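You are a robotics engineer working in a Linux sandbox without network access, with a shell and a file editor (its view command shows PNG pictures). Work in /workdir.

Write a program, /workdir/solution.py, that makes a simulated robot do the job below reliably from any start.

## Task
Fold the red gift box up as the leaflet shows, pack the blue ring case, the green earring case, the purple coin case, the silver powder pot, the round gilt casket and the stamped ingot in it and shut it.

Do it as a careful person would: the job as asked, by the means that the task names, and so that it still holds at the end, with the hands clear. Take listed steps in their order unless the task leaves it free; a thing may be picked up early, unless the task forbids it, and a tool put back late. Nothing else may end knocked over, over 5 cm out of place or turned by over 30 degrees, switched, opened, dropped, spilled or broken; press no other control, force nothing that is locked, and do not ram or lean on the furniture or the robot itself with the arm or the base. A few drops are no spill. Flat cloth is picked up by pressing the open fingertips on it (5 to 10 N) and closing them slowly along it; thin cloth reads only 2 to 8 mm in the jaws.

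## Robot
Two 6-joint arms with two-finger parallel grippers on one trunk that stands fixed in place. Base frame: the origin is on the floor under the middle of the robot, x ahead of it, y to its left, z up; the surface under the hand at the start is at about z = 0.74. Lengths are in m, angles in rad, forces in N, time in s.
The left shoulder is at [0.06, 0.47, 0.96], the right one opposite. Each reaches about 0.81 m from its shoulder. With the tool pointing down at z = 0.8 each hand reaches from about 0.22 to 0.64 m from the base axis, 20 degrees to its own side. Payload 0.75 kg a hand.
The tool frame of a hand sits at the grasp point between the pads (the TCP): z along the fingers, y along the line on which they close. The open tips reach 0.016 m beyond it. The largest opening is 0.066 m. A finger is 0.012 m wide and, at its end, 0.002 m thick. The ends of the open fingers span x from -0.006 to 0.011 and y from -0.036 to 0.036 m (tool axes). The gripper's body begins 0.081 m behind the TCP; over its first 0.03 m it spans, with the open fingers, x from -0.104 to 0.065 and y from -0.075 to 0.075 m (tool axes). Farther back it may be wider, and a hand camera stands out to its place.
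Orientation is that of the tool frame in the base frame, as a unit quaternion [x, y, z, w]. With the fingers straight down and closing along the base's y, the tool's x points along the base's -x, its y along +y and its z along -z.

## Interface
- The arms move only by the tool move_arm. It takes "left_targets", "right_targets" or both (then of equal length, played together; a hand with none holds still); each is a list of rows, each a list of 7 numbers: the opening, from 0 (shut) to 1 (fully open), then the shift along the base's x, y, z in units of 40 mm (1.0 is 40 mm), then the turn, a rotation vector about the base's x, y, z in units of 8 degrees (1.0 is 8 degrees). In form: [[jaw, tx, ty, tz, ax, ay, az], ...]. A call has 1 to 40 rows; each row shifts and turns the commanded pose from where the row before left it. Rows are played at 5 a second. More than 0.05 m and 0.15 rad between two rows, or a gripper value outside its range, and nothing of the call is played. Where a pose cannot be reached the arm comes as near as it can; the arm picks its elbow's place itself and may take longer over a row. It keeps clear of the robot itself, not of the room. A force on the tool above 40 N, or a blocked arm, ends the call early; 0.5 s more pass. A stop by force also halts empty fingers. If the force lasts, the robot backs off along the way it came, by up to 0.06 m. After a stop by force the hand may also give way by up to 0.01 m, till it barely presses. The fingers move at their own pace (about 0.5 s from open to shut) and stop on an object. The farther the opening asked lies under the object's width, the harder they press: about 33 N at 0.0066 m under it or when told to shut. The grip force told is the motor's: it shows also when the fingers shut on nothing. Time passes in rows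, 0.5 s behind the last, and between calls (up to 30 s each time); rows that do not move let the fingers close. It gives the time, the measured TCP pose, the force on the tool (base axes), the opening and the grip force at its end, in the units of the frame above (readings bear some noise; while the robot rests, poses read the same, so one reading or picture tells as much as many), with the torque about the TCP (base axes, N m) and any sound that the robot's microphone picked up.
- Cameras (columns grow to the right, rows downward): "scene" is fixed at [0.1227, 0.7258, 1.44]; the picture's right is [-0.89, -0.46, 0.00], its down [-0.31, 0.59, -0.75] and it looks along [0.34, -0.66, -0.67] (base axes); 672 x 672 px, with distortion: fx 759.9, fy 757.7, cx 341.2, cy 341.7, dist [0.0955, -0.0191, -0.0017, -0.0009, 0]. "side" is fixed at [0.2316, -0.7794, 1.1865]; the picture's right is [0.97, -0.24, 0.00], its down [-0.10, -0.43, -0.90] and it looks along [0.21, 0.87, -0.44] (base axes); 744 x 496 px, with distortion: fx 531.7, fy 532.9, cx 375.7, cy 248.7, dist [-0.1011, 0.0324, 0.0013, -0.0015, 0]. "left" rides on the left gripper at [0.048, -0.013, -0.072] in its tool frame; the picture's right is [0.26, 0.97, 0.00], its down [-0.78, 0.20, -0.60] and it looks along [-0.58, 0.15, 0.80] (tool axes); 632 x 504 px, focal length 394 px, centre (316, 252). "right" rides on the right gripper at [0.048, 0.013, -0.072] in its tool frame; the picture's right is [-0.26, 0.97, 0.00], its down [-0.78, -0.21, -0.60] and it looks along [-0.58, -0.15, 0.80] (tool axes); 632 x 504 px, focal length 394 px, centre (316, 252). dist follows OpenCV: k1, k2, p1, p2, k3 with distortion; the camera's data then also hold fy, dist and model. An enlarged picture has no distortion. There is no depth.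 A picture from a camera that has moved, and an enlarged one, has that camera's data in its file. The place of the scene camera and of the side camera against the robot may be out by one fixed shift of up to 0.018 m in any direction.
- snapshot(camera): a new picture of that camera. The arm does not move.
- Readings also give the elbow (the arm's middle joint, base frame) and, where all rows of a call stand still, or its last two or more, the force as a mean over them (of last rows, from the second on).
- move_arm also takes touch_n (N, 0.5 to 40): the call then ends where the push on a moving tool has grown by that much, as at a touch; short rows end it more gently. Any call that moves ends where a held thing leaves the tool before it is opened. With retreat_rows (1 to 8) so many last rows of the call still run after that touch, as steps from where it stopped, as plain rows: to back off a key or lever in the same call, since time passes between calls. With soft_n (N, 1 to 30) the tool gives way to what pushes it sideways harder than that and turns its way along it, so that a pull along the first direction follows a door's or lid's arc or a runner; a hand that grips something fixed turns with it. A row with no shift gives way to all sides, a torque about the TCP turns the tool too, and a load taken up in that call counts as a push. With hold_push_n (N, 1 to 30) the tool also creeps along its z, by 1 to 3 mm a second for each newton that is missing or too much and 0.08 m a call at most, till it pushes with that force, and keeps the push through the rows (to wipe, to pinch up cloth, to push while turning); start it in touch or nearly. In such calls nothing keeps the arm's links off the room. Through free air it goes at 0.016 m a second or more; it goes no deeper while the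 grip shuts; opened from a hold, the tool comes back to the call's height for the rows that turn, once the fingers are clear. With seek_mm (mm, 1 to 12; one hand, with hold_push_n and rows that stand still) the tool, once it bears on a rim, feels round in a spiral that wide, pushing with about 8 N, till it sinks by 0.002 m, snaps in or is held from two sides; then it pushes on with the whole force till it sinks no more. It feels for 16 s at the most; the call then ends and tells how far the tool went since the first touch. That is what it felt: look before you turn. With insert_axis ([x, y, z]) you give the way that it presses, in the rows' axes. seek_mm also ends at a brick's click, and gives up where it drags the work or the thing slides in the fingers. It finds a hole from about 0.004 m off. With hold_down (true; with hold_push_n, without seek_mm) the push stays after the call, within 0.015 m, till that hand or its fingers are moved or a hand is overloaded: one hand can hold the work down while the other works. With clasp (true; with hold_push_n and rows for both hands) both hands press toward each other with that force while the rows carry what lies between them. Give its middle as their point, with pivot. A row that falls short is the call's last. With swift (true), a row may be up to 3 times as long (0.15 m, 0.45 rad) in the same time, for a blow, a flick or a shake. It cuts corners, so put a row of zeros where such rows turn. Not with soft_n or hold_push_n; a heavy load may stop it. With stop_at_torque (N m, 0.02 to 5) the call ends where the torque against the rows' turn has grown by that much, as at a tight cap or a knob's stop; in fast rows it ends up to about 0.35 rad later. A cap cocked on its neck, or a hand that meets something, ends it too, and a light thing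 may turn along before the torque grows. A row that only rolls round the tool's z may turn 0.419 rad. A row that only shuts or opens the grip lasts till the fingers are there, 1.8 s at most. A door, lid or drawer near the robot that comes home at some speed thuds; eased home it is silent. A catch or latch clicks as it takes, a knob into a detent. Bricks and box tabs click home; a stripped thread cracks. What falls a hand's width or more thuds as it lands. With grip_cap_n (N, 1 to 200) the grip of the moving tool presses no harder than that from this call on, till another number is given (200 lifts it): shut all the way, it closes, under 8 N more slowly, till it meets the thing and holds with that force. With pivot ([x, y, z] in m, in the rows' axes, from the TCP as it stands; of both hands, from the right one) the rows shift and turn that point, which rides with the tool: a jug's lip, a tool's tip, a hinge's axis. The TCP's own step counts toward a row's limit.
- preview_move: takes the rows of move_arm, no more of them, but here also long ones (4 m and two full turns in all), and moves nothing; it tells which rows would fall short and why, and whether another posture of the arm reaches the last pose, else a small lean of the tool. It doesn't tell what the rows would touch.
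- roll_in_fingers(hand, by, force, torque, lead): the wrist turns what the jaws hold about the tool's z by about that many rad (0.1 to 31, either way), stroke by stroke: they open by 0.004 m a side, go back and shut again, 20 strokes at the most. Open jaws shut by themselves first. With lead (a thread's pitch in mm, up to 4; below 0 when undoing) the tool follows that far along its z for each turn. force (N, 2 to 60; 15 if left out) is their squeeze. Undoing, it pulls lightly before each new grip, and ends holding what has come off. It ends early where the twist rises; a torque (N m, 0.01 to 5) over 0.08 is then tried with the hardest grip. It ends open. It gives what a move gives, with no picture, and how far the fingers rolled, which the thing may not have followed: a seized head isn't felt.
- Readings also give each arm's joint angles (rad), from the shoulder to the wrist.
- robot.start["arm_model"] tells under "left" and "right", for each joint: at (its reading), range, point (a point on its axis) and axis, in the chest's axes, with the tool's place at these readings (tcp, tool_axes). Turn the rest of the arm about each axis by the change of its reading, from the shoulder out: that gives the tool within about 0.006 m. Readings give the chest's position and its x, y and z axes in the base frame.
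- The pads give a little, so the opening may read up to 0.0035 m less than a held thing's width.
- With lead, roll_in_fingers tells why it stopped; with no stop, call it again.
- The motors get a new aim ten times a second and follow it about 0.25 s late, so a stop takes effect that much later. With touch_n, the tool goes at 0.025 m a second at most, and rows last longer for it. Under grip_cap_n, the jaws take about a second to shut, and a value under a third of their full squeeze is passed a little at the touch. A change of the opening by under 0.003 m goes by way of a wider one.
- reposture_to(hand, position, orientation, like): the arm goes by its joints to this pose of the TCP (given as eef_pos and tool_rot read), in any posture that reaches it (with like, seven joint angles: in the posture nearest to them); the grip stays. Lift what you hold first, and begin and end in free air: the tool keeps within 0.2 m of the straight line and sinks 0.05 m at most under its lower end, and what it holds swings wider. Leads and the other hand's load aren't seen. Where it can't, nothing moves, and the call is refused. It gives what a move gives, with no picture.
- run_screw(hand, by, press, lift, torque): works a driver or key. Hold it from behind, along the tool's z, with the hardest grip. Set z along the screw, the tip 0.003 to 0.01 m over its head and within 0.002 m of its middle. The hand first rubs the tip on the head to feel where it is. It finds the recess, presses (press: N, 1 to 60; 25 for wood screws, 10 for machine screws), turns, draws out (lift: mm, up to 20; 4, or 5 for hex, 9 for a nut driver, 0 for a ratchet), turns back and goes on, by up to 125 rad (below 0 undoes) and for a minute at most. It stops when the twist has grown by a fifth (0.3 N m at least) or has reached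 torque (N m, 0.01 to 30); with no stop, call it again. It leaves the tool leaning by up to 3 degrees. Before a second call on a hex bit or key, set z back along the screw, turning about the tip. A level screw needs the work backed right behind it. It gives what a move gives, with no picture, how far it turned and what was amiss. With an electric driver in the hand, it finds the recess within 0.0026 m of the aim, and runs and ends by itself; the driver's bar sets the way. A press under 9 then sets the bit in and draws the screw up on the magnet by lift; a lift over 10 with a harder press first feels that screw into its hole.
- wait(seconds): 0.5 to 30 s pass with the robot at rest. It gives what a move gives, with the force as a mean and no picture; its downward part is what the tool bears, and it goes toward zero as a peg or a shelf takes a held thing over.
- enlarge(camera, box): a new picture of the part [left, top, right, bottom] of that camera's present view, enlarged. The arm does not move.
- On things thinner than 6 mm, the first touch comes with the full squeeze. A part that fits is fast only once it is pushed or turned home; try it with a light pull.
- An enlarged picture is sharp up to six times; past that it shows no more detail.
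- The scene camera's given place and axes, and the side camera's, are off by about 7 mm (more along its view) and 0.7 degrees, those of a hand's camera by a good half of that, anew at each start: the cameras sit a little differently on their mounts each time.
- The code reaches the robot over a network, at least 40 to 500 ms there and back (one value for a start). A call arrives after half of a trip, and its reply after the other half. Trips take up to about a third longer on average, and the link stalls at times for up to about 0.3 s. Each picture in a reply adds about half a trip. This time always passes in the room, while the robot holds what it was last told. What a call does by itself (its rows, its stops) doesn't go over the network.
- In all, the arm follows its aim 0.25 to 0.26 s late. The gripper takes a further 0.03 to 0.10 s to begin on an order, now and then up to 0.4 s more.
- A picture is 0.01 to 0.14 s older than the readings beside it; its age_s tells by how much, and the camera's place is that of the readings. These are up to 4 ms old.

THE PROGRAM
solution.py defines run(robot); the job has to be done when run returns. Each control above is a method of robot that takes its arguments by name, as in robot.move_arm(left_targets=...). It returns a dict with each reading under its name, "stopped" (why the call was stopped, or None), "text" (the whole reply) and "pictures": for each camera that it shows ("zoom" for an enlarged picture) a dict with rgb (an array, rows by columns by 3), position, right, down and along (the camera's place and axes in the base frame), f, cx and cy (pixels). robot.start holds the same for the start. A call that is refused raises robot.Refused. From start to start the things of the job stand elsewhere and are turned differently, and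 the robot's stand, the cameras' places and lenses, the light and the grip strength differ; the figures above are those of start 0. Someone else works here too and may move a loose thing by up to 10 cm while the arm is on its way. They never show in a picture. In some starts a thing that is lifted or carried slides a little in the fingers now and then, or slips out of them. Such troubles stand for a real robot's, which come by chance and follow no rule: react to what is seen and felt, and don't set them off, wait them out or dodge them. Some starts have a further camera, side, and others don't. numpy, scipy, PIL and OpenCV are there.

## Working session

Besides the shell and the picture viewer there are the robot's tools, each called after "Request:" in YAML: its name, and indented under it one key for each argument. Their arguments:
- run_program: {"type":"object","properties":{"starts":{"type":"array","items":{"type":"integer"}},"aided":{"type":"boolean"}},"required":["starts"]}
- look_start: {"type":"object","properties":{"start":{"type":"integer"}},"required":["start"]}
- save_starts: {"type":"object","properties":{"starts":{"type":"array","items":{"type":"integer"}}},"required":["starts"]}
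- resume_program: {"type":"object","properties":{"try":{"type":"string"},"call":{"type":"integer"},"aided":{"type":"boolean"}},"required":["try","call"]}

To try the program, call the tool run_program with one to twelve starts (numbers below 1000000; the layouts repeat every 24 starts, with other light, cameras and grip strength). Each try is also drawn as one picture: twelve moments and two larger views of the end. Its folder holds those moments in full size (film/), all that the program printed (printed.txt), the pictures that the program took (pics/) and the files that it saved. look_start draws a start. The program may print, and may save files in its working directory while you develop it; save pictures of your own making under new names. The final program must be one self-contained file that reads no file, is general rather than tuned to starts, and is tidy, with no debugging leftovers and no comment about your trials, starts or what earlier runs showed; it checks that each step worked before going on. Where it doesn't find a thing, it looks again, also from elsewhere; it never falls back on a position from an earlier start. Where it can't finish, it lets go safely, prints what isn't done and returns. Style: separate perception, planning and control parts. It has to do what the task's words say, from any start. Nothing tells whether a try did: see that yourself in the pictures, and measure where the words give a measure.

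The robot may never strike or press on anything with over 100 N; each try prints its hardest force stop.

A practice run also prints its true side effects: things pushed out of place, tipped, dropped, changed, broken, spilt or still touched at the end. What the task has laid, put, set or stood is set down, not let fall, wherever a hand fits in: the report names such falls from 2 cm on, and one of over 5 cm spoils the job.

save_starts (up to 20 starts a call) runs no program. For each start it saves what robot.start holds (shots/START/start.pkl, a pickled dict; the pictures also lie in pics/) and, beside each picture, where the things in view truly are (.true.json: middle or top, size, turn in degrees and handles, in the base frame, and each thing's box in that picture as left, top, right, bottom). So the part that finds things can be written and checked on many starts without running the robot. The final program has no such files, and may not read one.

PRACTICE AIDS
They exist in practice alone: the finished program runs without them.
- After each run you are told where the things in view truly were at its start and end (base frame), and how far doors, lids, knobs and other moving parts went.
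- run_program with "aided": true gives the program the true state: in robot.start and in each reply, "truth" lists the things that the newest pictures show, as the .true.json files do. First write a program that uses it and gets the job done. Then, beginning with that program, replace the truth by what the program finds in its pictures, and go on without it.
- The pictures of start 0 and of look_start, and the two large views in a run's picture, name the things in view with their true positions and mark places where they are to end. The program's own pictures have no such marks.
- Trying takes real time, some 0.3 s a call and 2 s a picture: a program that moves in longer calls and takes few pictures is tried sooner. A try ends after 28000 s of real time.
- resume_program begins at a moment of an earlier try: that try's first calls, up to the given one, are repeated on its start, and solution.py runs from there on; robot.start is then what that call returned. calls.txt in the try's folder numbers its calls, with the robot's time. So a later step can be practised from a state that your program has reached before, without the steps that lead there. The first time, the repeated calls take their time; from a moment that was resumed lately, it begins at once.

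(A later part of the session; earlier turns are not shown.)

```bash
cd /workdir; cat fin/3_planning.py
```

```text
# ======================================================================================================================
# Planning. A pose is (place of the fingertips, tool axes) in the base frame.
# ======================================================================================================================

def outward(hand, place):
    """The level direction from a hand's shoulder to a place."""
    return unit((place - shoulder(hand)) * [1, 1, 0])


def reaches(est, hand, poses, spare=0.014):
    """Whether a hand reaches all these poses with this much to spare, outward and downward."""
    for tips, axes in poses:
        q = est.joints(hand, tips, axes)
        if q is None or q[1] > JOINT_HIGH[1] - 4.4 * spare or est.joints(hand, tips + spare * outward(hand, tips), axes) is None:
            return False
    return True


def pulled_in(est, hand, tips, axes):
    """The pose, drawn toward the shoulder as far as it takes to reach it."""
    for back in np.arange(0, 0.2, 0.005):
        if reaches(est, hand, [(tips - back * outward(hand, tips), axes)]):
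            return tips - back * outward(hand, tips), axes
    return tips, axes


def card_height(est):
    return max(outline[:, 2].max() for outline in panel_outlines(est.angles))


# ---- Places to rest and to look from

BOX_VIEWS = ((45, 75, 0, 0.27), (75, 62, 45, 0.24), (20, 62, -60, 0.24), (45, 88, 60, 0.22))
TABLE_VIEWS = ((0.30, 0.30, -25, 100, 0), (0.42, 0.42, 0, 95, 50), (0.44, 0.22, -30, 92, -55),
               (0.27, 0.40, 0, 105, 0), (0.42, 0.33, -10, 100, 0), (0.42, 0.16, -30, 100, -30),
               (0.33, 0.20, -35, 105, 80), (0.35, 0.48, 5, 100, -70), (0.42, 0.50, 5, 100, 0))


def home_pose(hand):
    return np.array([0.33, 0.36 * SIDE[hand], 0.95]), aim(-20 * SIDE[hand], 80)


def box_view(est, hand, point, azimuth, pitch, roll, distance):
    """The pose from which a hand's camera sees a point from this distance."""
    axes = aim(-azimuth * SIDE[hand], pitch, -roll * SIDE[hand])
    mount_axes, mount_place = est.mount(hand)
    return pulled_in(est, hand, point - axes @ (mount_axes[:, 2] * distance + mount_place - TIP), axes)


def thing_view(est, hand, at, roll):
    x, y, _ = outward(hand, np.r_[at, TABLE])
    return box_view(est, hand, np.r_[at, TABLE], -SIDE[hand] * np.degrees(np.arctan2(y, x)), 92, roll, 0.26)


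def table_view(hand, x, y, azimuth, pitch, roll):
    return np.array([x, y * SIDE[hand], 0.97]), aim(azimuth * SIDE[hand], pitch, roll * SIDE[hand])


# ---- Where the box is to stand for each piece of work

Station = namedtuple('Station', 'pose slack')


def plan_stations(edge):
    """Near flaps are worked with their edge beyond the table's, the rest where the arms reach them upright."""
    stations = {
        'side-': (edge + 0.118, 0.06, 0.012, 0.03, 4),
        'side+': (0.405, 0.06, 0.012, 0.02, 5),
        'back ears': (0.395, 0.05, 0.012, 0.015, 3.5),
        'front': (0.405, -0.06, 0.012, 0.015, 3.5),
        'wing-': (edge + 0.113, 0.0, 0.008, 0.02, 1.7),
        'lid': (0.41, 0.0, 0.012, 0.02, 3.5),
    }
    return {name: Station(np.array([x, y, 0.0]), np.array([dx, dy, np.radians(yaw)]))
            for name, (x, y, dx, dy, yaw) in stations.items()}


def stands_at(est, station, leeway=1.0):
    return np.all(np.abs(est.box - station.pose) <= station.slack * leeway)


def moved_with(pose, start, end):
    """Where a pose goes when the box goes from one (x, y, yaw) to another."""
    turned = rot_z(end[2] - start[2])
    return np.r_[end[:2], 0] + turned @ (pose[0] - np.r_[start[:2], 0]), turned @ pose[1]


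# ---- Grips on the card

Line = namedtuple('Line', 'at out width along')
CREASES = {
    'side+': Line((96.6, 0), (1, 0), 46.4, 40), 'side-': Line((-96.6, 0), (-1, 0), 46.4, 40),
    'wing+': Line((92, 194), (1, 0), 38.5, 8), 'wing-': Line((-92, 194), (-1, 0), 38.5, 8),
    'flap': Line((0, 244), (0, 1), 38.5, 20), 'inner': Line((0, -119.5), (0, -1), 49.5, 10),
    'front': Line((0, -69), (0, -1), 47, 0), 'lid': Line((0, 116), (0, 1), 128, 0),
}


class Grip:
    """Tool poses astride a line on the card, for a tool that leans along that line toward its shoulder.

    The inner fingertip is their pivot. A tilt above 0 brings the outer finger up over the line.
    """

    def __init__(self, est, hand, line, lean):
        self.est, self.hand, self.line, self.lean = est, hand, line, lean
        self.out = est.way(*line.out)
        self.axis = np.cross(self.out, UP)
        middle = est.at(*line.at, THICK)
        self.homeward = self.axis * np.sign(self.axis @ (shoulder(hand) - middle))
        self.origin = middle + self.homeward * line.along / 1000
        upright, aside = heading(lean)
        along, x = -UP * upright - self.homeward * aside, self.homeward * upright - UP * aside
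        self.axes = np.stack([x, np.cross(along, x), along], 1)

    def anew(self):
        """The same grip where the box is now known to be."""
        return Grip(self.est, self.hand, self.line, self.lean)

    def pivot(self, inset):
        return self.origin - self.out * inset / 1000

    def pose(self, inset, gap, tilt, lift=0.0):
        """The inner fingertip stands inset mm inside the line and lift mm over the card."""
        tilted = turn(self.axis * np.radians(tilt))
        middle = tilted @ (self.out * gap / 2 - self.axes[:, 0] * 5 * np.sign(self.lean))
        heel = 1.8 * max(0.0, np.sin(np.radians(tilt)))
        return self.pivot(inset) + (middle + UP * (lift + heel)) / 1000, tilted @ self.axes

    def key(self, y, z, gap, tilt):
        """For a line along X: the inner fingertip is at Y and at this height over the table."""
        return self.pose((self.line.at[1] - y) * self.line.out[1], gap, tilt, z - THICK)

    def astride(self, angle, depth):
        """The fingertips are so far down a flap that stands at this angle."""
        run, rise = heading(angle) * (self.line.width - depth)
        return self.pose(-run, 0, angle - 90, rise - THICK / 2)

    def lookout(self):
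        tips, axes = self.pose(55, WIDE, 0, 105)
        return tips + self.homeward * 0.04, axes

    def settle(self, tips, inset, gap, tilt):
        """Takes the place where the fingertips have come to stand as that of this pose."""
        self.origin = self.origin + np.clip(tips - self.pose(inset, gap, tilt)[0], -0.004, 0.004)


def choose_grip(est, name, poses, hands=tuple(SIDE), least=0):
    """The most upright grip on a crease with which a hand reaches all of poses(grip)."""
    for lean in range(least, 40, 2):
        for hand in hands:
            grip = Grip(est, hand, CREASES[name], lean)
            if reaches(est, hand, poses(grip)):
                return grip
    raise Failed(f'no hand reaches the {name}')


def choose_hold(est, hand, at, least, height=0.0):
    """A grip and a tilt for shut fingertips that hold the card down, leaning out of the other hand's way."""
    for tilt, lean in sorted(((t, l) for t in range(least, 50, 4) for l in range(0, 30, 4)), key=np.linalg.norm):
        grip = Grip(est, hand, Line(at, (0, SIDE[hand]), 0, 0), lean)
        grip.origin = grip.origin + UP * height / 1000
        if reaches(est, hand, [grip.pose(0, 0, -tilt, lift) for lift in (0, 60)]):
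            return grip, -tilt
    raise Failed(f'the {hand} hand cannot hold the card down')


def crease_poses(grip):
    return [grip.pose(10, 62, -4), grip.pose(10, 62, 0, 55), grip.pose(14, 38, 50), grip.pose(44, 30, 42),
            grip.pose(44, WIDE, 0, 55)]


def flap_reach(width, angle):
    """How far beyond its crease (mm) a flap's edge stands."""
    return heading(angle) @ [width, THICK / 2]


def prised(width, rest, inset, level, tilt):
    """For a flap pinched between its edge and the card inside its crease, at the tilt level, and then tilted:
    its angle, the inner fingertip's inset and the gap."""
    rise = np.degrees(np.arctan2(width * np.sin(np.radians(rest)) - THICK / 2, inset + flap_reach(width, rest))) - level
    inside, chord = inset * np.interp(tilt, [15, 45], [1, 0.4]), np.radians(rise + tilt)
    angle = chord + np.arcsin(inside / width * np.sin(chord))
    span = inside * np.cos(chord) + width * np.cos(angle - chord)
    return np.degrees(angle), inside, span * np.cos(np.radians(rise)) - 1


def wrap_gap(width, inset, angle, tilt):
    """The gap at which the outer finger touches a flap at this angle."""
    (run, rise), (upright, aside), along = heading(angle), heading(tilt), np.linspace(0, width, 60)
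    x = inset + along * run + THICK / 2 * rise
    z = along * rise - THICK / 2 * (1 + run) - 1.8 * aside
    across, up = x * upright + z * aside, z * upright - x * aside
    return across[up >= min(0, up.max())].max()


def ear_pose(est, name, angle, flip, lean, back=0.0):
    """The fingers pinch an ear from above; lean is in the ear's plane and back (mm) is along the fingers."""
    sign, end = (1 if name[-1] == '+' else -1), (1 if name.startswith('back') else -1)
    axes, shift = panel_poses({PANELS[name].parent: 87, name: angle})[name]
    tool = rot_z(est.box[2]) @ axes @ rot_z(np.radians(lean)) @ frame([-sign, 0, 0], flip * UP)
    place = axes @ [sign * 122.6, 104 if end > 0 else -108, THICK / 2] + shift * 1000
    return est.at(*place) - tool[:, 2] * back / 1000, tool


def choose_ear_turn(est, hand, name, start, end):
    """Gives pose(angle, back) for turning an ear between these angles within the wrist's range."""
    leans = range(-24, 25, 6)
    ways = [(flip, first, last) for flip in (1, -1) for first in leans for last in leans]
    for flip, first, last in sorted(ways, key=lambda w: abs(w[1] - w[2]) + 0.4 * (abs(w[1]) + abs(w[2]))):
        def pose(angle, back=0.0):
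            return ear_pose(est, name, angle, flip, np.interp(angle, [70, 157], [first, last]), back)

        poses = [pose(angle) for angle in np.linspace(start, end, 7)]
        if reaches(est, hand, poses + [pose(start, 70), pose(90, 70)]):
            postures = np.array([est.joints(hand, *p) for p in poses])
            if np.abs(np.diff(postures, axis=0)).max() < 1 and np.abs(postures[:, 5]).max() < 2.98:
                return pose
    raise Failed(f'the {name} is out of reach')


def choose_drag(est, hand, spot, end):
    """The first and last pose of a fingertip that drags the blank by this spot (mm) to a new pose."""
    start = est.at(*spot, THICK)
    finish = moved_with((start, np.eye(3)), est.box, end)[0]
    x, y, _ = outward(hand, (start + finish) / 2)
    for pitch in range(80, 50, -3):
        axes = aim(np.degrees(np.arctan2(y, x)), pitch)
        if reaches(est, hand, [(place + UP * z, axes) for place in (start, finish) for z in (0, 0.08)]):
            return start, finish, axes
    raise Failed('the blank is out of reach')


# ---- Paths across the box, as keys (Y, height, gap, tilt) for the inner fingertip

def between(keys, stride):
    """Keys filled in so that none is more than about stride mm from the one before."""
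    keys, path = np.array(keys, float), []
    for a, b in zip(keys, keys[1:]):
        y, z, gap, tilt = np.abs(b - a)
        path += list(np.linspace(a, b, int(max(np.hypot(y, z), gap / 1.5, tilt * 1.2) / stride) + 2)[1:])
    return path


def by_outer_finger(y, z, gap, tilt, outside=-1):
    """The key at which the outer fingertip is at this Y and height."""
    run, rise = heading(tilt) * gap
    return y - outside * run, z - rise, gap, tilt


def over_front(y, z, tilt):
    """The inner fingertip is at this Y and height while the outer finger backs the upright front wall."""
    return y, z, (y + 70.5) / np.cos(np.radians(tilt)), tilt


def clamping(front, top, beyond):
    """The shut fingertips are on the inner wall, so far beyond the front wall's edge."""
    y, z = np.array([-69, THICK / 2]) + (47 * heading(front) + beyond * heading(front + top)) * [-1, 1]
    return y, z, 0, front + top - 90


def lid_point(back, lid, along, flap=0, down=0):
    """The Y and height of a point on the outside of the lid, so far from its hinge, or of one so far down its flap."""
    wall, cover, face = heading(back), heading(back + lid), heading(back + lid + flap)
    return np.array([69, THICK / 2]) + 47 * wall + along * cover + down * face + THICK / 2 * np.array([face[1], -face[0]])


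def under_lid(back, lid, along, gap=WIDE):
    """The left hand's lower fingertip is on the lid's outside, so far from its hinge."""
    return by_outer_finger(*lid_point(back, lid, along), gap, -52, 1)


def on_lid(lid, gap, tilt):
    """The right hand's inner fingertip is on top of the lid, near the flap."""
    return *lid_point(90, lid, 106), gap, tilt


def round_corner(lid, flap):
    """The same, with the outer fingertip on the flap."""
    run, rise = lid_point(90, lid, 128, flap, 23) - lid_point(90, lid, 106)
    return on_lid(lid, np.hypot(run, rise), np.degrees(np.arctan2(rise, -run)))


PLOUGH = [by_outer_finger(y, z, gap, -42) for y, z, gap in (
    (-182, 34, 56), (-180, 6, 56), (-152, 6, 56), (-150, 24, 50), (-142, 47, 40), (-127, 66, 30))]
ASTRIDE = [(*clamping(48, 10, 44)[:3], -40), clamping(48, 10, 30), clamping(46, 10, 10)]
BEND = [clamping(46, 8, -0.5), clamping(38, 35, 0), clamping(26, 65, 0.5), clamping(14, 95, 1.5), clamping(5, 128, 2.5)]
UNBEND = [clamping(9, 100, 2.5), clamping(13, 76, 2), clamping(13, 76, 110)]
FROM_FLAT = [by_outer_finger(y, z, WIDE, tilt) for y, z, tilt in (
    (-150, 75, -42), (-136, 22, -42), (-124, 4.5, -42), (-110, 4.5, -42), (-104, 20, -44), (-96, 31, -48), (-84, 39, -52),
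    (-71, 41, -52))]
FROM_RAISED = [by_outer_finger(y, z, WIDE, tilt) for y, z, tilt in (
    (-150, 75, -50), (-130, 24, -52), (-104, 22, -54), (-92, 31, -54), (-80, 38, -54), (-71, 41, -52))]
ROLL = [FROM_FLAT[-1], over_front(-36, 66, -48), over_front(-38, 50, -38), over_front(-40, 37, -24), over_front(-39, 26, -10),
        over_front(-38, 11.5, 0)]
# The left hand's ways behind the lid, up with it and over: for a lid that lies low, and for one that has sprung half open.
LID_LOW = ([by_outer_finger(y, z, WIDE, -52, 1) for y, z in ((275, 90), (262, 7), (225, 7))],
           [under_lid(14, 2, 98), under_lid(30, 5, 98), under_lid(50, 9, 98), under_lid(70, 10, 98), under_lid(88, 14, 98),
            under_lid(90, 27, 85), under_lid(90, 40, 72)],
           [under_lid(90, 48, 70, 36), under_lid(90, 58, 70, 0)])
LID_HIGH = ([(200, 110, 0, -52), (165, 80, 0, -52), (130, 56, 0, -52)],
            [under_lid(back, 45, 25, 0) for back in (52, 70, 90)],
            [under_lid(90, 52, 45, 0), under_lid(90, 58, 70, 0)])
BACKSTOP = [under_lid(90, 58, 70, 0), (24, 97, 0, -52), (92, 72, 0, -50), (88, 40, 0, -48), (71.8, 40, 0, -48)]
HANDOVER = [(-116, 95, 0, -48), (-44, 146, 64, -25), on_lid(54, 64, -25), on_lid(60.5, 64, -25)]
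TUCK = [round_corner(66, 85), round_corner(71, 107), round_corner(76.5, 107)]
HOME = [on_lid(82, TUCK[-1][2], -15), on_lid(84, 62, -12), on_lid(89.6, 62, -12)]


def onto_flap(flap):
    """The keys by which the right hand's outer finger comes over a flap that rests at this angle."""
    last = round_corner(60.5, flap)
    return [HANDOVER[-1], on_lid(60.5, 62, last[3] + 5), last]


def lid_lift_pose(grip, flap, angle, top, back=0.0):
    """The fingers pinch the flap while lid and back wall rise as one to this angle, of top at the most."""
    tilt = flap - 90 + angle * (top - 12) / top
    y, z = np.array([69, THICK / 2]) + 175 * heading(angle) + (20 + back) * heading(tilt + 90)
    return grip.key(y, z, 0, tilt)


# ---- Moving the things

SLOTS = {'blue ring case': (50, 26), 'green earring case': (0, 33), 'purple coin case': (50, -23),
         'silver powder pot': (-50, 26), 'round gilt casket': (-50, -23), 'stamped ingot': (0, -20)}
GRIP_HEIGHT = 0.006


class Hold(namedtuple('Hold', 'place closing lean span gap')):
    """How the fingers stand round a thing on its floor: they close along this heading, on this span, and lean about it."""

    def pose(self, lift=0.0):
        along = np.r_[heading(self.closing), 0]
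        return self.place + UP * (GRIP_HEIGHT + lift), frame(turn(along * np.radians(self.lean)) @ -UP, along)

    def lookout(self):
        tips, axes = self.pose(0.01)
        return tips - axes[:, 2] * 0.044, axes


Transfer = namedtuple('Transfer', 'hand pick put')


def in_box_frame(est, points):
    return (np.asarray(points)[..., :2] - est.box[:2]) @ rot_z(est.box[2])[:2, :2] * 1000


def floor_under(est, at):
    """The height of what a thing lies on: the table, or card that lies flat on it."""
    point = tuple(in_box_frame(est, at) / 1000)
    flat = [outline for outline in panel_outlines(est.angles) if outline[:, 2].max() < 0.008]
    on_card = any(cv2.pointPolygonTest(outline[:, :2].astype(np.float32), point, False) > 0 for outline in flat)
    return TABLE + on_card * THICK / 1000


def standing_card(est):
    """Points on the card that stands up from the table."""
    card = place_marks(panel_poses(est.angles), slice(None))[0]
    return card[card[:, 2] > 0.012] @ rot_z(est.box[2]).T + est.at(0, 0)


def carried(est, place):
    """Where the fingertips carry a thing over a place: just above the other things, and higher only near standing card."""
    distance = np.linalg.norm(standing_card(est)[:, :2] - place[:2], axis=1).min(initial=1)
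    return np.r_[place[:2], TABLE + GRIP_HEIGHT + np.interp(distance, [0.06, 0.11], [0.06, 0.03])]


def obstacles(est, table, name):
    """Points on the standing card and on the other things."""
    points = [standing_card(est)]
    for other in table.items.values():
        if other.name != name:
            corners = other.at + footprint(ITEMS[other.name], other.yaw)
            rim = np.linspace(corners, np.roll(corners, 1, 0), 6).reshape(-1, 2)
            points.append(np.c_[rim, np.full(len(rim), TABLE + ITEMS[other.name].height / 1000)])
    return np.vstack(points)


def fouls(hold, points):
    """Whether any of the points lies in or between the fingers, or in the gripper's body."""
    tips, axes = hold.pose()
    x, y, back = ((points - tips) @ axes * [1000, 1000, -1000]).T
    fingers = (back > -2) & (np.abs(x) < 7 + 0.36 * back) & (np.abs(y) < hold.gap / 2 + 2 + 0.42 * back)
    return np.any(fingers | (back > 90) & (x > -112) & (x < 68) & (np.abs(y) < 80))


class Mover:
    """Plans how one thing is picked up and set down, clear of everything else."""

    def __init__(self, est, table, item, wrists):
        self.est, self.table, self.item, self.wrists = est, table, item, wrists
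        self.kind = ITEMS[item.name]
        self.points, self.clutter = obstacles(est, table, item.name), table.clutter()

    def cost(self, hand, hold, wrist):
        """How awkward a hold is for a hand whose wrist comes from this angle; infinite if it cannot be had."""
        poses = [hold.pose(lift) for lift in (0, 0.065)]
        if not reaches(self.est, hand, poses, 0.005) or fouls(hold, self.points):
            return np.inf
        roll = self.est.joints(hand, *poses[0])[5]
        body = poses[0][0] + (np.linspace(BODY, BODY[[2, 3, 6, 7, 0, 1, 4, 5]], 5).reshape(-1, 3) - TIP) @ poses[0][1].T
        if abs(roll) > 2.9 or body[:, 2].min() < TABLE + 0.015:
            return np.inf
        crowding = self.clutter[self.table.cells(body)].mean()
        tightness = (WIDE - hold.gap) / 4 + (hold.span - self.kind.width) / 2 + 12 * (not reaches(self.est, hand, poses[:1]))
        return 2 * abs(roll) + 2 * abs(roll - wrist) + 150 * crowding + tightness

    def picks(self, hand, lean, longest):
        kind, place = self.kind, np.r_[self.item.at, floor_under(self.est, self.item.at)]
        spans = {angle: kind.length if angle % 180 == 0 else kind.width for angle in range(0, 360, 15 if kind.round else 90)}
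        holds = [Hold(place, np.degrees(self.item.yaw) + angle, lean, span, gap)
                 for angle, span in spans.items() if span <= longest for gap in (WIDE, span + 12)]
        return [(self.cost(hand, hold, self.wrists[hand]), hold) for hold in holds]

    def plan(self, targets, closings, most_lean, longest):
        """The cheapest transfer to the first of the targets that can be had, or None."""
        picks = {(hand, lean): min(self.picks(hand, lean, longest), key=lambda option: option[0])
                 for hand in SIDE for lean in range(-most_lean, most_lean + 1, 4)}
        for target in targets:
            options = []
            for (hand, lean), (cost, pick) in picks.items():
                for closing in closings if np.isfinite(cost) else ():
                    put = Hold(target, closing, lean, pick.span, pick.span + 8)
                    options.append((cost + abs(lean) + self.cost(hand, put, 0), Transfer(hand, pick, put)))
            cost, transfer = min(options, key=lambda option: option[0], default=(np.inf, None))
            if np.isfinite(cost):
                return transfer
        return None

    def into_box(self):
        closing = np.degrees(self.est.box[2])
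        return self.plan([self.est.at(*SLOTS[self.item.name], THICK)], (closing, closing + 180), 16, self.kind.width)

    def aside(self, margin):
        """To the nearest bare spot that is within easy reach and this far from the work (a map of distances)."""
        grid, size = self.table.GRID, radius(self.kind)
        free = (margin > size + 0.03) & (self.table.room() > size + 0.02)
        for other in self.table.items.values():
            free &= np.linalg.norm(grid[..., :2] - other.at, axis=-1) > 0.08
        hand = 'left' if self.item.at[1] > self.est.box[1] else 'right'
        span = np.linalg.norm((grid - shoulder(hand))[..., :2], axis=-1)
        free &= (span > 0.28) & (span < 0.55) & ((grid[..., 1] - self.est.box[1]) * SIDE[hand] > 0)
        spots = grid[::2, ::2][free[::2, ::2]]
        spots = spots[np.argsort(np.linalg.norm(spots[:, :2] - self.item.at, axis=1))[:40]]
        return self.plan(spots, range(0, 360, 30), 52, self.kind.length)


def work_margin(table, route):
    """For each cell of the table's grid: its distance from what card and fingers sweep along this route."""
    outlines = [outline[:, :2] for outline in panel_outlines({})]
    fingers = np.array(rectangle(-35, 35, -225, -160)) / 1000
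    swept = [outline @ rot_z(pose[2])[:2, :2].T + pose[:2] for a, b in zip(route, route[1:])
             for pose in np.linspace(a, b, 8) for outline in outlines]
    swept += [fingers + pose[:2] for pose in route[1:]]
    mask = filled(table.votes.shape, [((outline - table.GRID[0, 0, :2]) / table.CELL)[:, ::-1] for outline in swept])
    return cv2.distanceTransform((mask == 0).astype(np.uint8), cv2.DIST_L2, 5) * table.CELL
```

```bash
cd /workdir; cat fin/dev.py; cat l.sh; cat mz.py; ls runs/027_start33; wc -l runs/027_start33/log.txt
```

```text
# ---------------- development hooks (not part of the final program)
import builtins,sys,pickle,traceback,time
np.set_printoptions(precision=4,suppress=True,linewidth=200)
class D: n=0; T={}; last=[]; t=0; job=None; k=-1; fit=None; zooms=True
def log(*a):
    with open('log.txt','a') as f: builtins.print(*a,file=f)
def print(*a): log(*a); builtins.print(*a)
ALIAS={'left side':'side-','right side':'side+','left front ear':'front ear-','right front ear':'front ear+','left back ear':'back ear-','right back ear':'back ear+','front wall':'front','wall top':'top','inner wall':'inner','back wall':'back','lid':'lid','left lid wing':'wing-','right lid wing':'wing+','lid flap':'flap'}
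def sh(n): return n.replace('front ear','fe').replace('back ear','be').replace('side','s').replace('wing','w')
def vec(v,k=1): return '['+' '.join(f'{a:.{k}f}' for a in v)+']'
def tru():
    return ' '.join(f"{sh(ALIAS[t['name'][13:]])}={t['now']:.0f}" for t in sorted(D.last,key=lambda t:t['name']) if 'now' in t and abs(t['now'])>1.5 and t['name'][13:] in ALIAS)+''.join(f" B{vec(t['centre'],3)},{t['yaw']:.0f},t{t['tilt']}" for t in D.last if t['name']=='red gift box')
class Spy:
    def __init__(s,robot): s._r=robot; s.start=robot.start; s.Refused=robot.Refused; s.note(robot.start)
    def note(s,r):
        if 'truth' in r:
            D.last=r['truth']
            for t in r['truth']: D.T[t['name'].replace('red gift box ','')]=t
        D.t=r.get('t',D.t); D.r=r
    def __getattr__(s,name):
        def call(**kw):
            r=getattr(s._r,name)(**kw); D.n+=1; s.note(r)
            if name in('move_arm','wait','reposture_to'):
                for l in r['text'].split('\n'):
                    if l and not l.startswith(('t:','left_','right_','chest','left joints','right joints','stops so far')): log(f'#{D.n}   TEXT',l[:110])
            return r
        return call
def caller():
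    f=sys._getframe(2)
    while f.f_code.co_name in('go','follow','trace','<genexpr>','<listcomp>','dev_move','dev_follow','recognise','dev_see'): f=f.f_back
    return f'{f.f_code.co_name}:{f.f_lineno}'
def state(h,goal,tag):
    p,R=h.est.tips(h.name,goal); pn,Rn=h.pose(); RB=rot_z(h.est.box[2])
    log(f"#{D.n} {tag} {h.name[0]} at{vec(RB.T@(pn-h.est.at(0,0))*1000,0)} e{vec(RB.T@(pn-p)*1000)} F{vec(RB.T@D.r[h.name+'_contact_force'],0)} o{h.opening:.1f} |",tru())
_move,_follow,_see,_borne,_picture=Arms.move,Arms.follow,Estimate.see_box,borne_out,Arms.picture
def dev_move(s,steps,learn=False,**kw):
    goals={h:h.goal for h in steps}; ok=_move(s,steps,learn,**kw)
    for h,g in goals.items():
        if not ok or not learn or np.linalg.norm(h.est.tips(h.name,g)[0]-h.pose()[0])>0.006: state(h,g,caller()+('' if ok else ' BLOCKED'))
    return ok
def dev_borne(view,camera,angles,watched):
    D.fit=(camera,angles,support(view,camera,angles),mismatch(view,camera,angles),support(view,camera,angles,watched) if watched else None); return _borne(view,camera,angles,watched)
def dev_see(s,hand,q,view,options=None):
    with open('looks.pkl','ab') as f: pickle.dump(dict(n=view.n,h=hand,q=q,options=options,est=dict(s.__dict__),blind=np.packbits(view.blind)),f)
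    t0=time.process_time(); ok=_see(s,hand,q,view,options); cam,ang,sup,mis,own=D.fit; b=s.box
    log(f"#{view.n} look {caller()} {hand[0]} {'ok' if ok else 'FAIL'} {sup[0]}/{sup[1]} m{mis[0]*100:.0f},{mis[1]*100:.0f} {'' if own is None else f'{own[0]}/{own[1]} '}{time.process_time()-t0:.1f}s B[{b[0]:.4f} {b[1]:.4f} {np.degrees(b[2]):.1f}]",' '.join(f'{sh(k)}={a:.0f}' for k,a in ang.items() if abs(a)>1.5),'|',tru())
    im=view.rgb.copy()
    for p in outline(view,cam,panel_poses(ang))[1]: cv2.circle(im,tuple(np.round(p*16).astype(int).tolist()),16,(0,255,255),-1,cv2.LINE_AA,4)
    cv2.imwrite(f'ov_{view.n:03d}_{hand}.jpg',im[:,:,::-1]); return ok
def dev_picture(s,hand):
    v=_picture(s,hand); v.n=D.n
    with open('pics.pkl','ab') as f: pickle.dump(dict(n=D.n,h=hand.name,q=hand.q,cam=s.est.camera(hand.name,hand.q),blind=np.packbits(v.blind),by=caller()),f)
    return v
Arms.move,Estimate.see_box,borne_out,Arms.picture=dev_move,dev_see,dev_borne,dev_picture
def zoom(x,y,z,half,cam='side'):
    if not D.zooms: return
    pics=D.job.robot.start['pictures']; cam=cam if cam in pics else 'scene'; p=pics[cam]
    d=D.job.est.at(x,y,z)-p['position']; w=d@p['along']; u=d@p['right']/w*p['f']+p['cx']; v=d@p['down']/w*p['f']+p['cy']; k=half/w*p['f']; H,W=p['rgb'].shape[:2]
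    D.job.robot.enlarge(camera=cam,box=[int(max(0,u-k)),int(max(0,v-k)),int(min(W,u+k)),int(min(H,v+k))]); log(f'#{D.n} zoom |',tru())
def traced(owner,name,show=lambda *a,**k:'',after=None):
    f=owner[name] if isinstance(owner,dict) else getattr(owner,name)
    def g(*a,**k):
        log(f'== {name}',show(*a,**k),f't={D.t:.0f}'); r=f(*a,**k)
        if after: after(r,*a)
        return r
    owner.__setitem__(name,g) if isinstance(owner,dict) else setattr(owner,name,g)
def items(*_):
    for n,s in D.job.table.items.items():
        t=D.T.get(n); log('   item',n,vec(s.at,3),f'{np.degrees(s.yaw):.0f} q{s.quality:.2f}','' if t is None else f"err{vec((s.at-t['centre'][:2])*1000,0)} yaw{t['yaw']:.0f}")
G=globals()
traced(G,'crease',lambda a,n,*r:(n,r[1:])); traced(G,'fold_ear',lambda a,h,n:n); traced(G,'slide',lambda a,to:to); traced(G,'carry',lambda a,to:to)
traced(G,'prise',lambda a,g,r,t:f'{g.hand} lean{g.lean} rest{r:.0f}'); traced(G,'wrap',lambda a,g,r,t:f'{g.hand} lean{g.lean} rest{r:.0f} goal{t}')
traced(G,'bend_top'); traced(G,'roll_inner_wall',after=lambda *a:zoom(0,-69,30,0.1)); traced(G,'squeeze_front',after=lambda *a:zoom(0,-69,30,0.1))
traced(G,'seat_tabs',after=lambda *a:(zoom(0,-69,30,0.1),log('   clicks',D.job.arms.clicks)))
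traced(G,'lift_lid',after=lambda *a:zoom(0,80,50,0.18)); traced(G,'push_lid_over',after=lambda r,*a:(log('   ok',r),zoom(0,20,50,0.15,'scene'))); traced(G,'tuck_flap',after=lambda r,*a:(log('   ok',r),zoom(0,20,50,0.15))); traced(G,'shut_lid',after=lambda *a:(zoom(0,20,50,0.15),zoom(0,20,50,0.15,'scene'))); traced(G,'lid_is_shut',after=lambda r,*a:log('   shut',r))
traced(G,'shift_thing',lambda a,t,n,tr:f"{n} {tr.hand} {vec(tr.pick.place,3)} c{tr.pick.closing:.0f} l{tr.pick.lean} g{tr.pick.gap} -> {vec(tr.put.place,3)} c{tr.put.closing:.0f} true{vec(D.T[n]['centre'],3) if n in D.T else ''} yaw{D.T[n]['yaw'] if n in D.T else ''}",lambda r,a,t,n,*_:log('   arrived',r,vec(D.T[n]['centre'],3) if n in D.T else ''))
traced(Job,'search',lambda j,n,*a:len(n),items); traced(Job,'find_again',lambda j,n,at:(n,at)); traced(Job,'pack',lambda j,n:n); traced(Job,'clear'); traced(Job,'shut'); traced(Job,'withdraw'); traced(Job,'survey',after=lambda r,j:log('   edge',j.table.edge))
_trace=trace
def trace(arms,grip,keys,*a,**k):
    ok=_trace(arms,grip,keys,*a,**k)
    if any(keys[-1] is key for key in (HANDOVER[-1],TUCK[-1],HOME[0])): zoom(0,-10,60,0.13)
    return ok
KEYS={0: [0.3268, 0.1336, 0.9996], 1: [0.3229, 0.1442, 1.0485], 2: [0.3979, 0.2885, 1.0736], 3: [0.344, 0.074, 0.9979], 4: [0.3329, 0.1167, 1.016], 5: [0.3923, 0.1407, 0.9776], 6: [0.4352, 0.2692, 0.9967], 7: [0.3402, 0.0934, 1.0222], 8: [0.4315, 0.3505, 1.0445], 9: [0.3302, 0.1257, 1.0545], 10: [0.3354, 0.1098, 0.9993], 11: [0.3738, 0.1856, 0.9681], 12: [0.3305, 0.1244, 1.0437], 13: [0.2841, 0.0487, 1.0396], 14: [0.2737, 0.0919, 1.0631], 15: [0.2673, 0.1114, 1.0687], 16: [0.267, 0.1112, 1.0713], 17: [0.3266, 0.1328, 1.0021], 18: [0.3771, 0.178, 0.9736], 19: [0.3414, 0.0886, 1.0153], 20: [0.3289, 0.128, 0.994], 21: [0.3246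, 0.1394, 0.9998], 22: [0.3741, 0.1848, 1.0186], 23: [0.365, 0.2027, 0.9985], 24: [0.3676, 0.1979, 1.0268], 25: [0.3695, 0.1943, 1.0158], 26: [0.3646, 0.2039, 1.0377], 27: [0.3439, 0.0742, 1.0095], 28: [0.3335, 0.1148, 1.0322], 29: [0.3812, 0.1691, 0.9858], 30: [0.3767, 0.1791, 0.9975], 31: [0.3365, 0.1067, 0.9913], 32: [0.3948, 0.3421, 1.0567], 33: [0.3158, 0.1584, 1.0281], 34: [0.2774, 0.0823, 1.0675], 35: [0.3576, 0.2158, 0.9926], 36: [0.3492, 0.6863, 0.9757], 37: [0.3474, 0.0575, 0.9977], 38: [0.3305, 0.1231, 0.9993], 39: [0.338, 0.1014, 1.0116]}
_attempt=Job.attempt
def dev_attempt(s,step,afresh=False):
    r=_attempt(s,step,afresh)
    if r: print('TROUBLE',r)
    return r
Job.attempt=dev_attempt
_init=Job.__init__
def dev_init(s,robot): _init(s,robot); D.job=s
Job.__init__=dev_init
_run=run
def variant(k): pass
def afterwards(): pass
def run(robot):
    D.k=min(KEYS,key=lambda s:np.abs(np.array(KEYS[s])-robot.start['left_eef_pos']).sum()); variant(D.k)
    try: _run(Spy(robot)); afterwards()
    except Exception: print(traceback.format_exc()[-1200:])
    log('== end',f't={D.t:.0f}','clicks',D.job.arms.clicks,'|',tru())
#!/bin/bash
# l.sh RUN START PATTERN [lines] [which] : log from the which-th match
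f=/workdir/runs/$1_start$2/log.txt
n=$(grep -n -- "$3" $f | sed -n "${5:-1}p" | cut -d: -f1)
sed -n "$n,$((n+${4:-30}))p" $f | sed -e 's/be[+-]=[0-9]* //g; s/ B\[[^]]*\],[-0-9]*,t0$//; s/(the readings are from.*//; s/roll_inner_wall/roll/; s/look locate:[0-9]*/look/' | cut -c1-170
import sys,glob,os,subprocess
from util import *
d=subprocess.check_output('/workdir/last.sh').decode().strip()
args=sys.argv[1:]
cols=3;size=440;g=0.8;kinds=['zoom'];sel=None
for a in args:
    k,v=a.split('=')
    if k=='d': d=glob.glob(f'/workdir/runs/{v}*')[0]
    if k=='c': cols=int(v)
    if k=='s': size=int(v)
    if k=='g': g=float(v)
    if k=='k': kinds=v.split(',')
    if k=='i': sel=eval(v)
fs=sorted(f for f in glob.glob(d+'/pics/*.png') if f.split('_')[-1][:-4] in kinds and not os.path.basename(f).startswith('000'))
if kinds==['film']: fs=sorted(glob.glob(d+'/film/*.png'))
print(len(fs),'pics')
if sel is not None: fs=[fs[i] for i in sel if i<len(fs)]
ims=[]
for f in fs:
    i=cv2.imread(f)[:,:,::-1]; k=size/max(i.shape[:2]); i=cv2.resize(i,None,fx=k,fy=k,interpolation=cv2.INTER_AREA)
    i=(255*(i/255.)**g).astype(np.uint8); cv2.putText(i,os.path.basename(f)[:-4],(4,16),0,0.5,(0,0,255),1); ims.append(i)
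save('/workdir/tmp/m.png',montage(ims,cols))
calls.txt
film
film.png
log.txt
looks.pkl
ov_004_left.jpg
ov_005_right.jpg
ov_007_left.jpg
ov_008_right.jpg
ov_010_left.jpg
ov_011_right.jpg
ov_013_left.jpg
ov_014_right.jpg
ov_044_left.jpg
ov_051_left.jpg
ov_052_right.jpg
ov_055_left.jpg
ov_062_left.jpg
ov_069_left.jpg
ov_070_right.jpg
ov_073_left.jpg
ov_080_left.jpg
ov_087_left.jpg
ov_095_left.jpg
ov_100_left.jpg
ov_106_left.jpg
ov_109_left.jpg
ov_116_left.jpg
ov_118_left.jpg
ov_125_left.jpg
ov_132_left.jpg
ov_136_left.jpg
ov_142_left.jpg
ov_145_left.jpg
ov_152_left.jpg
ov_159_left.jpg
ov_161_left.jpg
ov_164_left.jpg
ov_170_left.jpg
ov_173_left.jpg
ov_181_left.jpg
ov_188_left.jpg
ov_195_left.jpg
ov_198_left.jpg
ov_204_left.jpg
ov_207_left.jpg
ov_214_left.jpg
ov_221_left.jpg
ov_224_left.jpg
ov_230_left.jpg
ov_236_left.jpg
ov_243_left.jpg
ov_245_left.jpg
ov_252_left.jpg
ov_256_left.jpg
ov_262_left.jpg
ov_268_right.jpg
ov_275_right.jpg
ov_277_right.jpg
ov_284_right.jpg
ov_298_right.jpg
ov_307_right.jpg
ov_314_right.jpg
ov_317_left.jpg
ov_322_right.jpg
ov_337_right.jpg
ov_343_right.jpg
ov_346_left.jpg
ov_351_right.jpg
ov_369_right.jpg
ov_373_right.jpg
ov_376_left.jpg
ov_381_right.jpg
ov_397_right.jpg
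ov_403_right.jpg
ov_406_left.jpg
ov_412_left.jpg
ov_415_left.jpg
ov_420_right.jpg
ov_446_right.jpg
ov_450_right.jpg
ov_453_left.jpg
ov_458_right.jpg
ov_479_right.jpg
ov_485_right.jpg
ov_488_left.jpg
ov_493_right.jpg
ov_510_right.jpg
ov_516_right.jpg
ov_523_left.jpg
ov_533_left.jpg
ov_539_left.jpg
ov_542_left.jpg
ov_547_right.jpg
ov_573_right.jpg
ov_577_right.jpg
ov_580_left.jpg
ov_585_right.jpg
ov_603_right.jpg
ov_657_right.jpg
ov_660_left.jpg
ov_665_right.jpg
ov_667_right.jpg
ov_690_right.jpg
ov_693_left.jpg
ov_698_right.jpg
ov_700_right.jpg
ov_729_right.jpg
ov_732_left.jpg
ov_738_left.jpg
ov_741_left.jpg
ov_746_right.jpg
ov_748_right.jpg
ov_778_right.jpg
ov_781_left.jpg
ov_786_right.jpg
ov_788_right.jpg
ov_813_right.jpg
pics
pics.pkl
printed.txt
solution.py
702 runs/027_start33/log.txt
```

```bash
cd /workdir; grep -v '^ *mv' runs/027_start33/log.txt | sed -e 's/s[+-]=[0-9]* //g; s/fe[+-]=[0-9]* //g; s/be[+-]=[0-9]* //g' | cut -c1-200 | head -50
```

```text
== survey  t=0
#4 look survey:2163 l ok 120/144 m0,2 1.8s B[0.4189 -0.0437 6.7]  |  B[0.419 -0.042 0.741],7,t0
#5 look survey:2163 r ok 148/167 m0,2 1.6s B[0.4186 -0.0438 6.8]  |  B[0.419 -0.042 0.741],7,t0
#7 look survey:2163 l ok 154/170 m0,7 1.9s B[0.4187 -0.0441 6.4]  |  B[0.419 -0.042 0.741],7,t0
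#8 look survey:2163 r ok 155/178 m0,1 1.7s B[0.4177 -0.0450 6.2]  |  B[0.419 -0.042 0.741],7,t0
#10 look survey:2163 l ok 149/165 m0,1 1.9s B[0.4178 -0.0450 6.1]  |  B[0.419 -0.042 0.741],7,t0
#11 look survey:2163 r ok 135/150 m0,0 1.8s B[0.4178 -0.0450 6.1]  |  B[0.419 -0.042 0.741],7,t0
#13 look survey:2163 l ok 114/130 m0,0 0.7s B[0.4178 -0.0456 6.1]  |  B[0.419 -0.042 0.741],7,t0
#14 look survey:2163 r ok 125/129 m0,1 0.7s B[0.4180 -0.0452 6.1]  |  B[0.419 -0.042 0.741],7,t0
== search 6 t=40
   item round gilt casket [0.568 -0.293] 0 q0.96 err[-3 -4] yaw-100
   item stamped ingot [0.459 -0.256] 48 q0.91 err[-1 -4] yaw50
   item blue ring case [0.669 0.359] 21 q0.96 err[5 -6] yaw-158
   item green earring case [0.487 0.412] 84 q0.95 err[4 -4] yaw84
   item silver powder pot [0.419 0.371] 0 q0.94 err[3 -3] yaw-161
   item purple coin case [0.396 -0.421] 72 q0.96 err[-3 -3] yaw163
   edge 0.28500000000000003
== clear  t=77
#25 approach:2087 r at[13 -215 57] e[-5.3 -0.8 -3.3] F[-7 -2 2] o65.9 |  B[0.419 -0.042 0.741],7,t0
== shift_thing stamped ingot right [0.458 -0.257 0.740] c138 l0 g66.0 -> [0.460 -0.340 0.740] c120 true[0.460 -0.252 0.748] yaw50.0 t=81
#28 shift_thing:2107 r at[19 -216 6] e[1.6 -1.4 -0.1] F[1 1 5] o23.6 |  B[0.419 -0.042 0.741],7,t0
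#29 shift_thing:2109 r at[17 -217 33] e[-0.5 -1.7 -3.2] F[1 0 -8] o23.6 |  B[0.419 -0.042 0.741],7,t0
#31 shift_thing:2112 r at[9 -300 6] e[-1.1 -2.3 0.2] F[-7 -1 6] o23.6 |  B[0.419 -0.042 0.741],7,t0
#32 shift_thing:2120 r at[11 -300 69] e[1.9 -0.2 2.4] F[-1 -0 -6] o31.5 |  B[0.419 -0.042 0.741],7,t0
   arrived True [0.462 -0.338 0.748]
== shift_thing silver powder pot left [0.420 0.370 0.740] c75 l0 g66.0 -> [0.410 0.450 0.740] c90 true[0.416 0.374 0.750] yaw-161.0 t=104
#37 shift_thing:2107 l at[47 412 7] e[1.0 -0.6 0.5] F[-4 2 4] o38.4 |  B[0.419 -0.042 0.741],7,t0
#38 shift_thing:2109 l at[48 411 37] e[1.8 -1.6 1.1] F[-0 -0 -8] o38.4 |  B[0.419 -0.042 0.741],7,t0
#40 shift_thing:2112 l at[44 494 7] e[-1.1 1.2 0.8] F[-0 -0 5] o38.4 |  B[0.419 -0.042 0.741],7,t0
#41 shift_thing:2120 l at[50 495 68] e[5.5 0.5 1.1] F[-0 -1 -7] o47.5 |  B[0.419 -0.042 0.741],7,t0
   arrived True [0.403 0.455 0.750]
#44 look locate:1612 l ok 113/119 m0,4 0.9s B[0.4181 -0.0452 6.1]  |  B[0.419 -0.042 0.741],7,t0
== crease ('side-', (86, 154)) t=126
== slide [0.403 0.06  0.   ] t=132
#47 slide:1647 l at[-4 180 4] e[-3.9 0.5 0.5] F[-7 9 20] o0.0 |  B[0.419 -0.042 0.741],7,t0
#47 slide:1647 r at[-3 -92 3] e[-3.0 -0.3 -0.4] F[-4 -2 17] o0.0 |  B[0.419 -0.042 0.741],7,t0
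#48 slide:1654 l at[11 285 3] e[-0.3 -0.8 -0.1] F[4 -8 7] o0.0 |  B[0.415 0.048 0.742],4,t0
#48 slide:1654 r at[-3 3 3] e[13.2 -11.4 0.8] F[-6 -13 13] o0.0 |  B[0.415 0.048 0.742],4,t0
#49 let_go:1639 l at[-0 189 56] e[3.5 -0.9 -0.6] F[-0 -0 -6] o0.0 |  B[0.415 0.048 0.742],4,t0
#49 let_go:1639 r at[-3 -93 52] e[-0.5 -0.7 -3.9] F[1 -0 -6] o0.0 |  B[0.415 0.048 0.742],4,t0
#51 look locate:1606 l ok 115/136 m0,3 0.6s B[0.4145 0.0454 3.2]  |  B[0.415 0.048 0.742],4,t0
#52 look locate:1606 r ok 150/168 m0,3 0.8s B[0.4144 0.0454 3.1]  |  B[0.415 0.048 0.742],4,t0
#55 look locate:1606 l ok 98/115 m0,1 0.7s B[0.4145 0.0454 3.1]  |  B[0.415 0.048 0.742],4,t0
== prise left lean4 rest-0 t=155
#57 land:1704 l at[-119 37 1] e[-1.8 2.0 -0.8] F[-5 6 20] o65.4 |  B[0.415 0.048 0.741],4,t0
#58 prise:1742 l at[-115 37 1] e[0.6 0.1 0.3] F[-6 8 27] o56.2 |  B[0.414 0.048 0.741],4,t0
#59 prise:1748 l at[-107 36 21] e[-3.7 -1.4 -1.2] F[-12 7 22] o43.1 | B[0.419 0.048 0.741],4,t0
#60 leave:1719 l at[-120 37 54] e[0.7 1.2 -4.3] F[6 -11 -4] o65.8 | B[0.423 0.048 0.741],4,t0
#62 look locate:1606 l ok 102/102 m0,1 52/52 1.5s B[0.4225 0.0445 3.8] | B[0.423 0.048 0.741],4,t0
== slide [0.403 0.06  0.   ] t=176
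```

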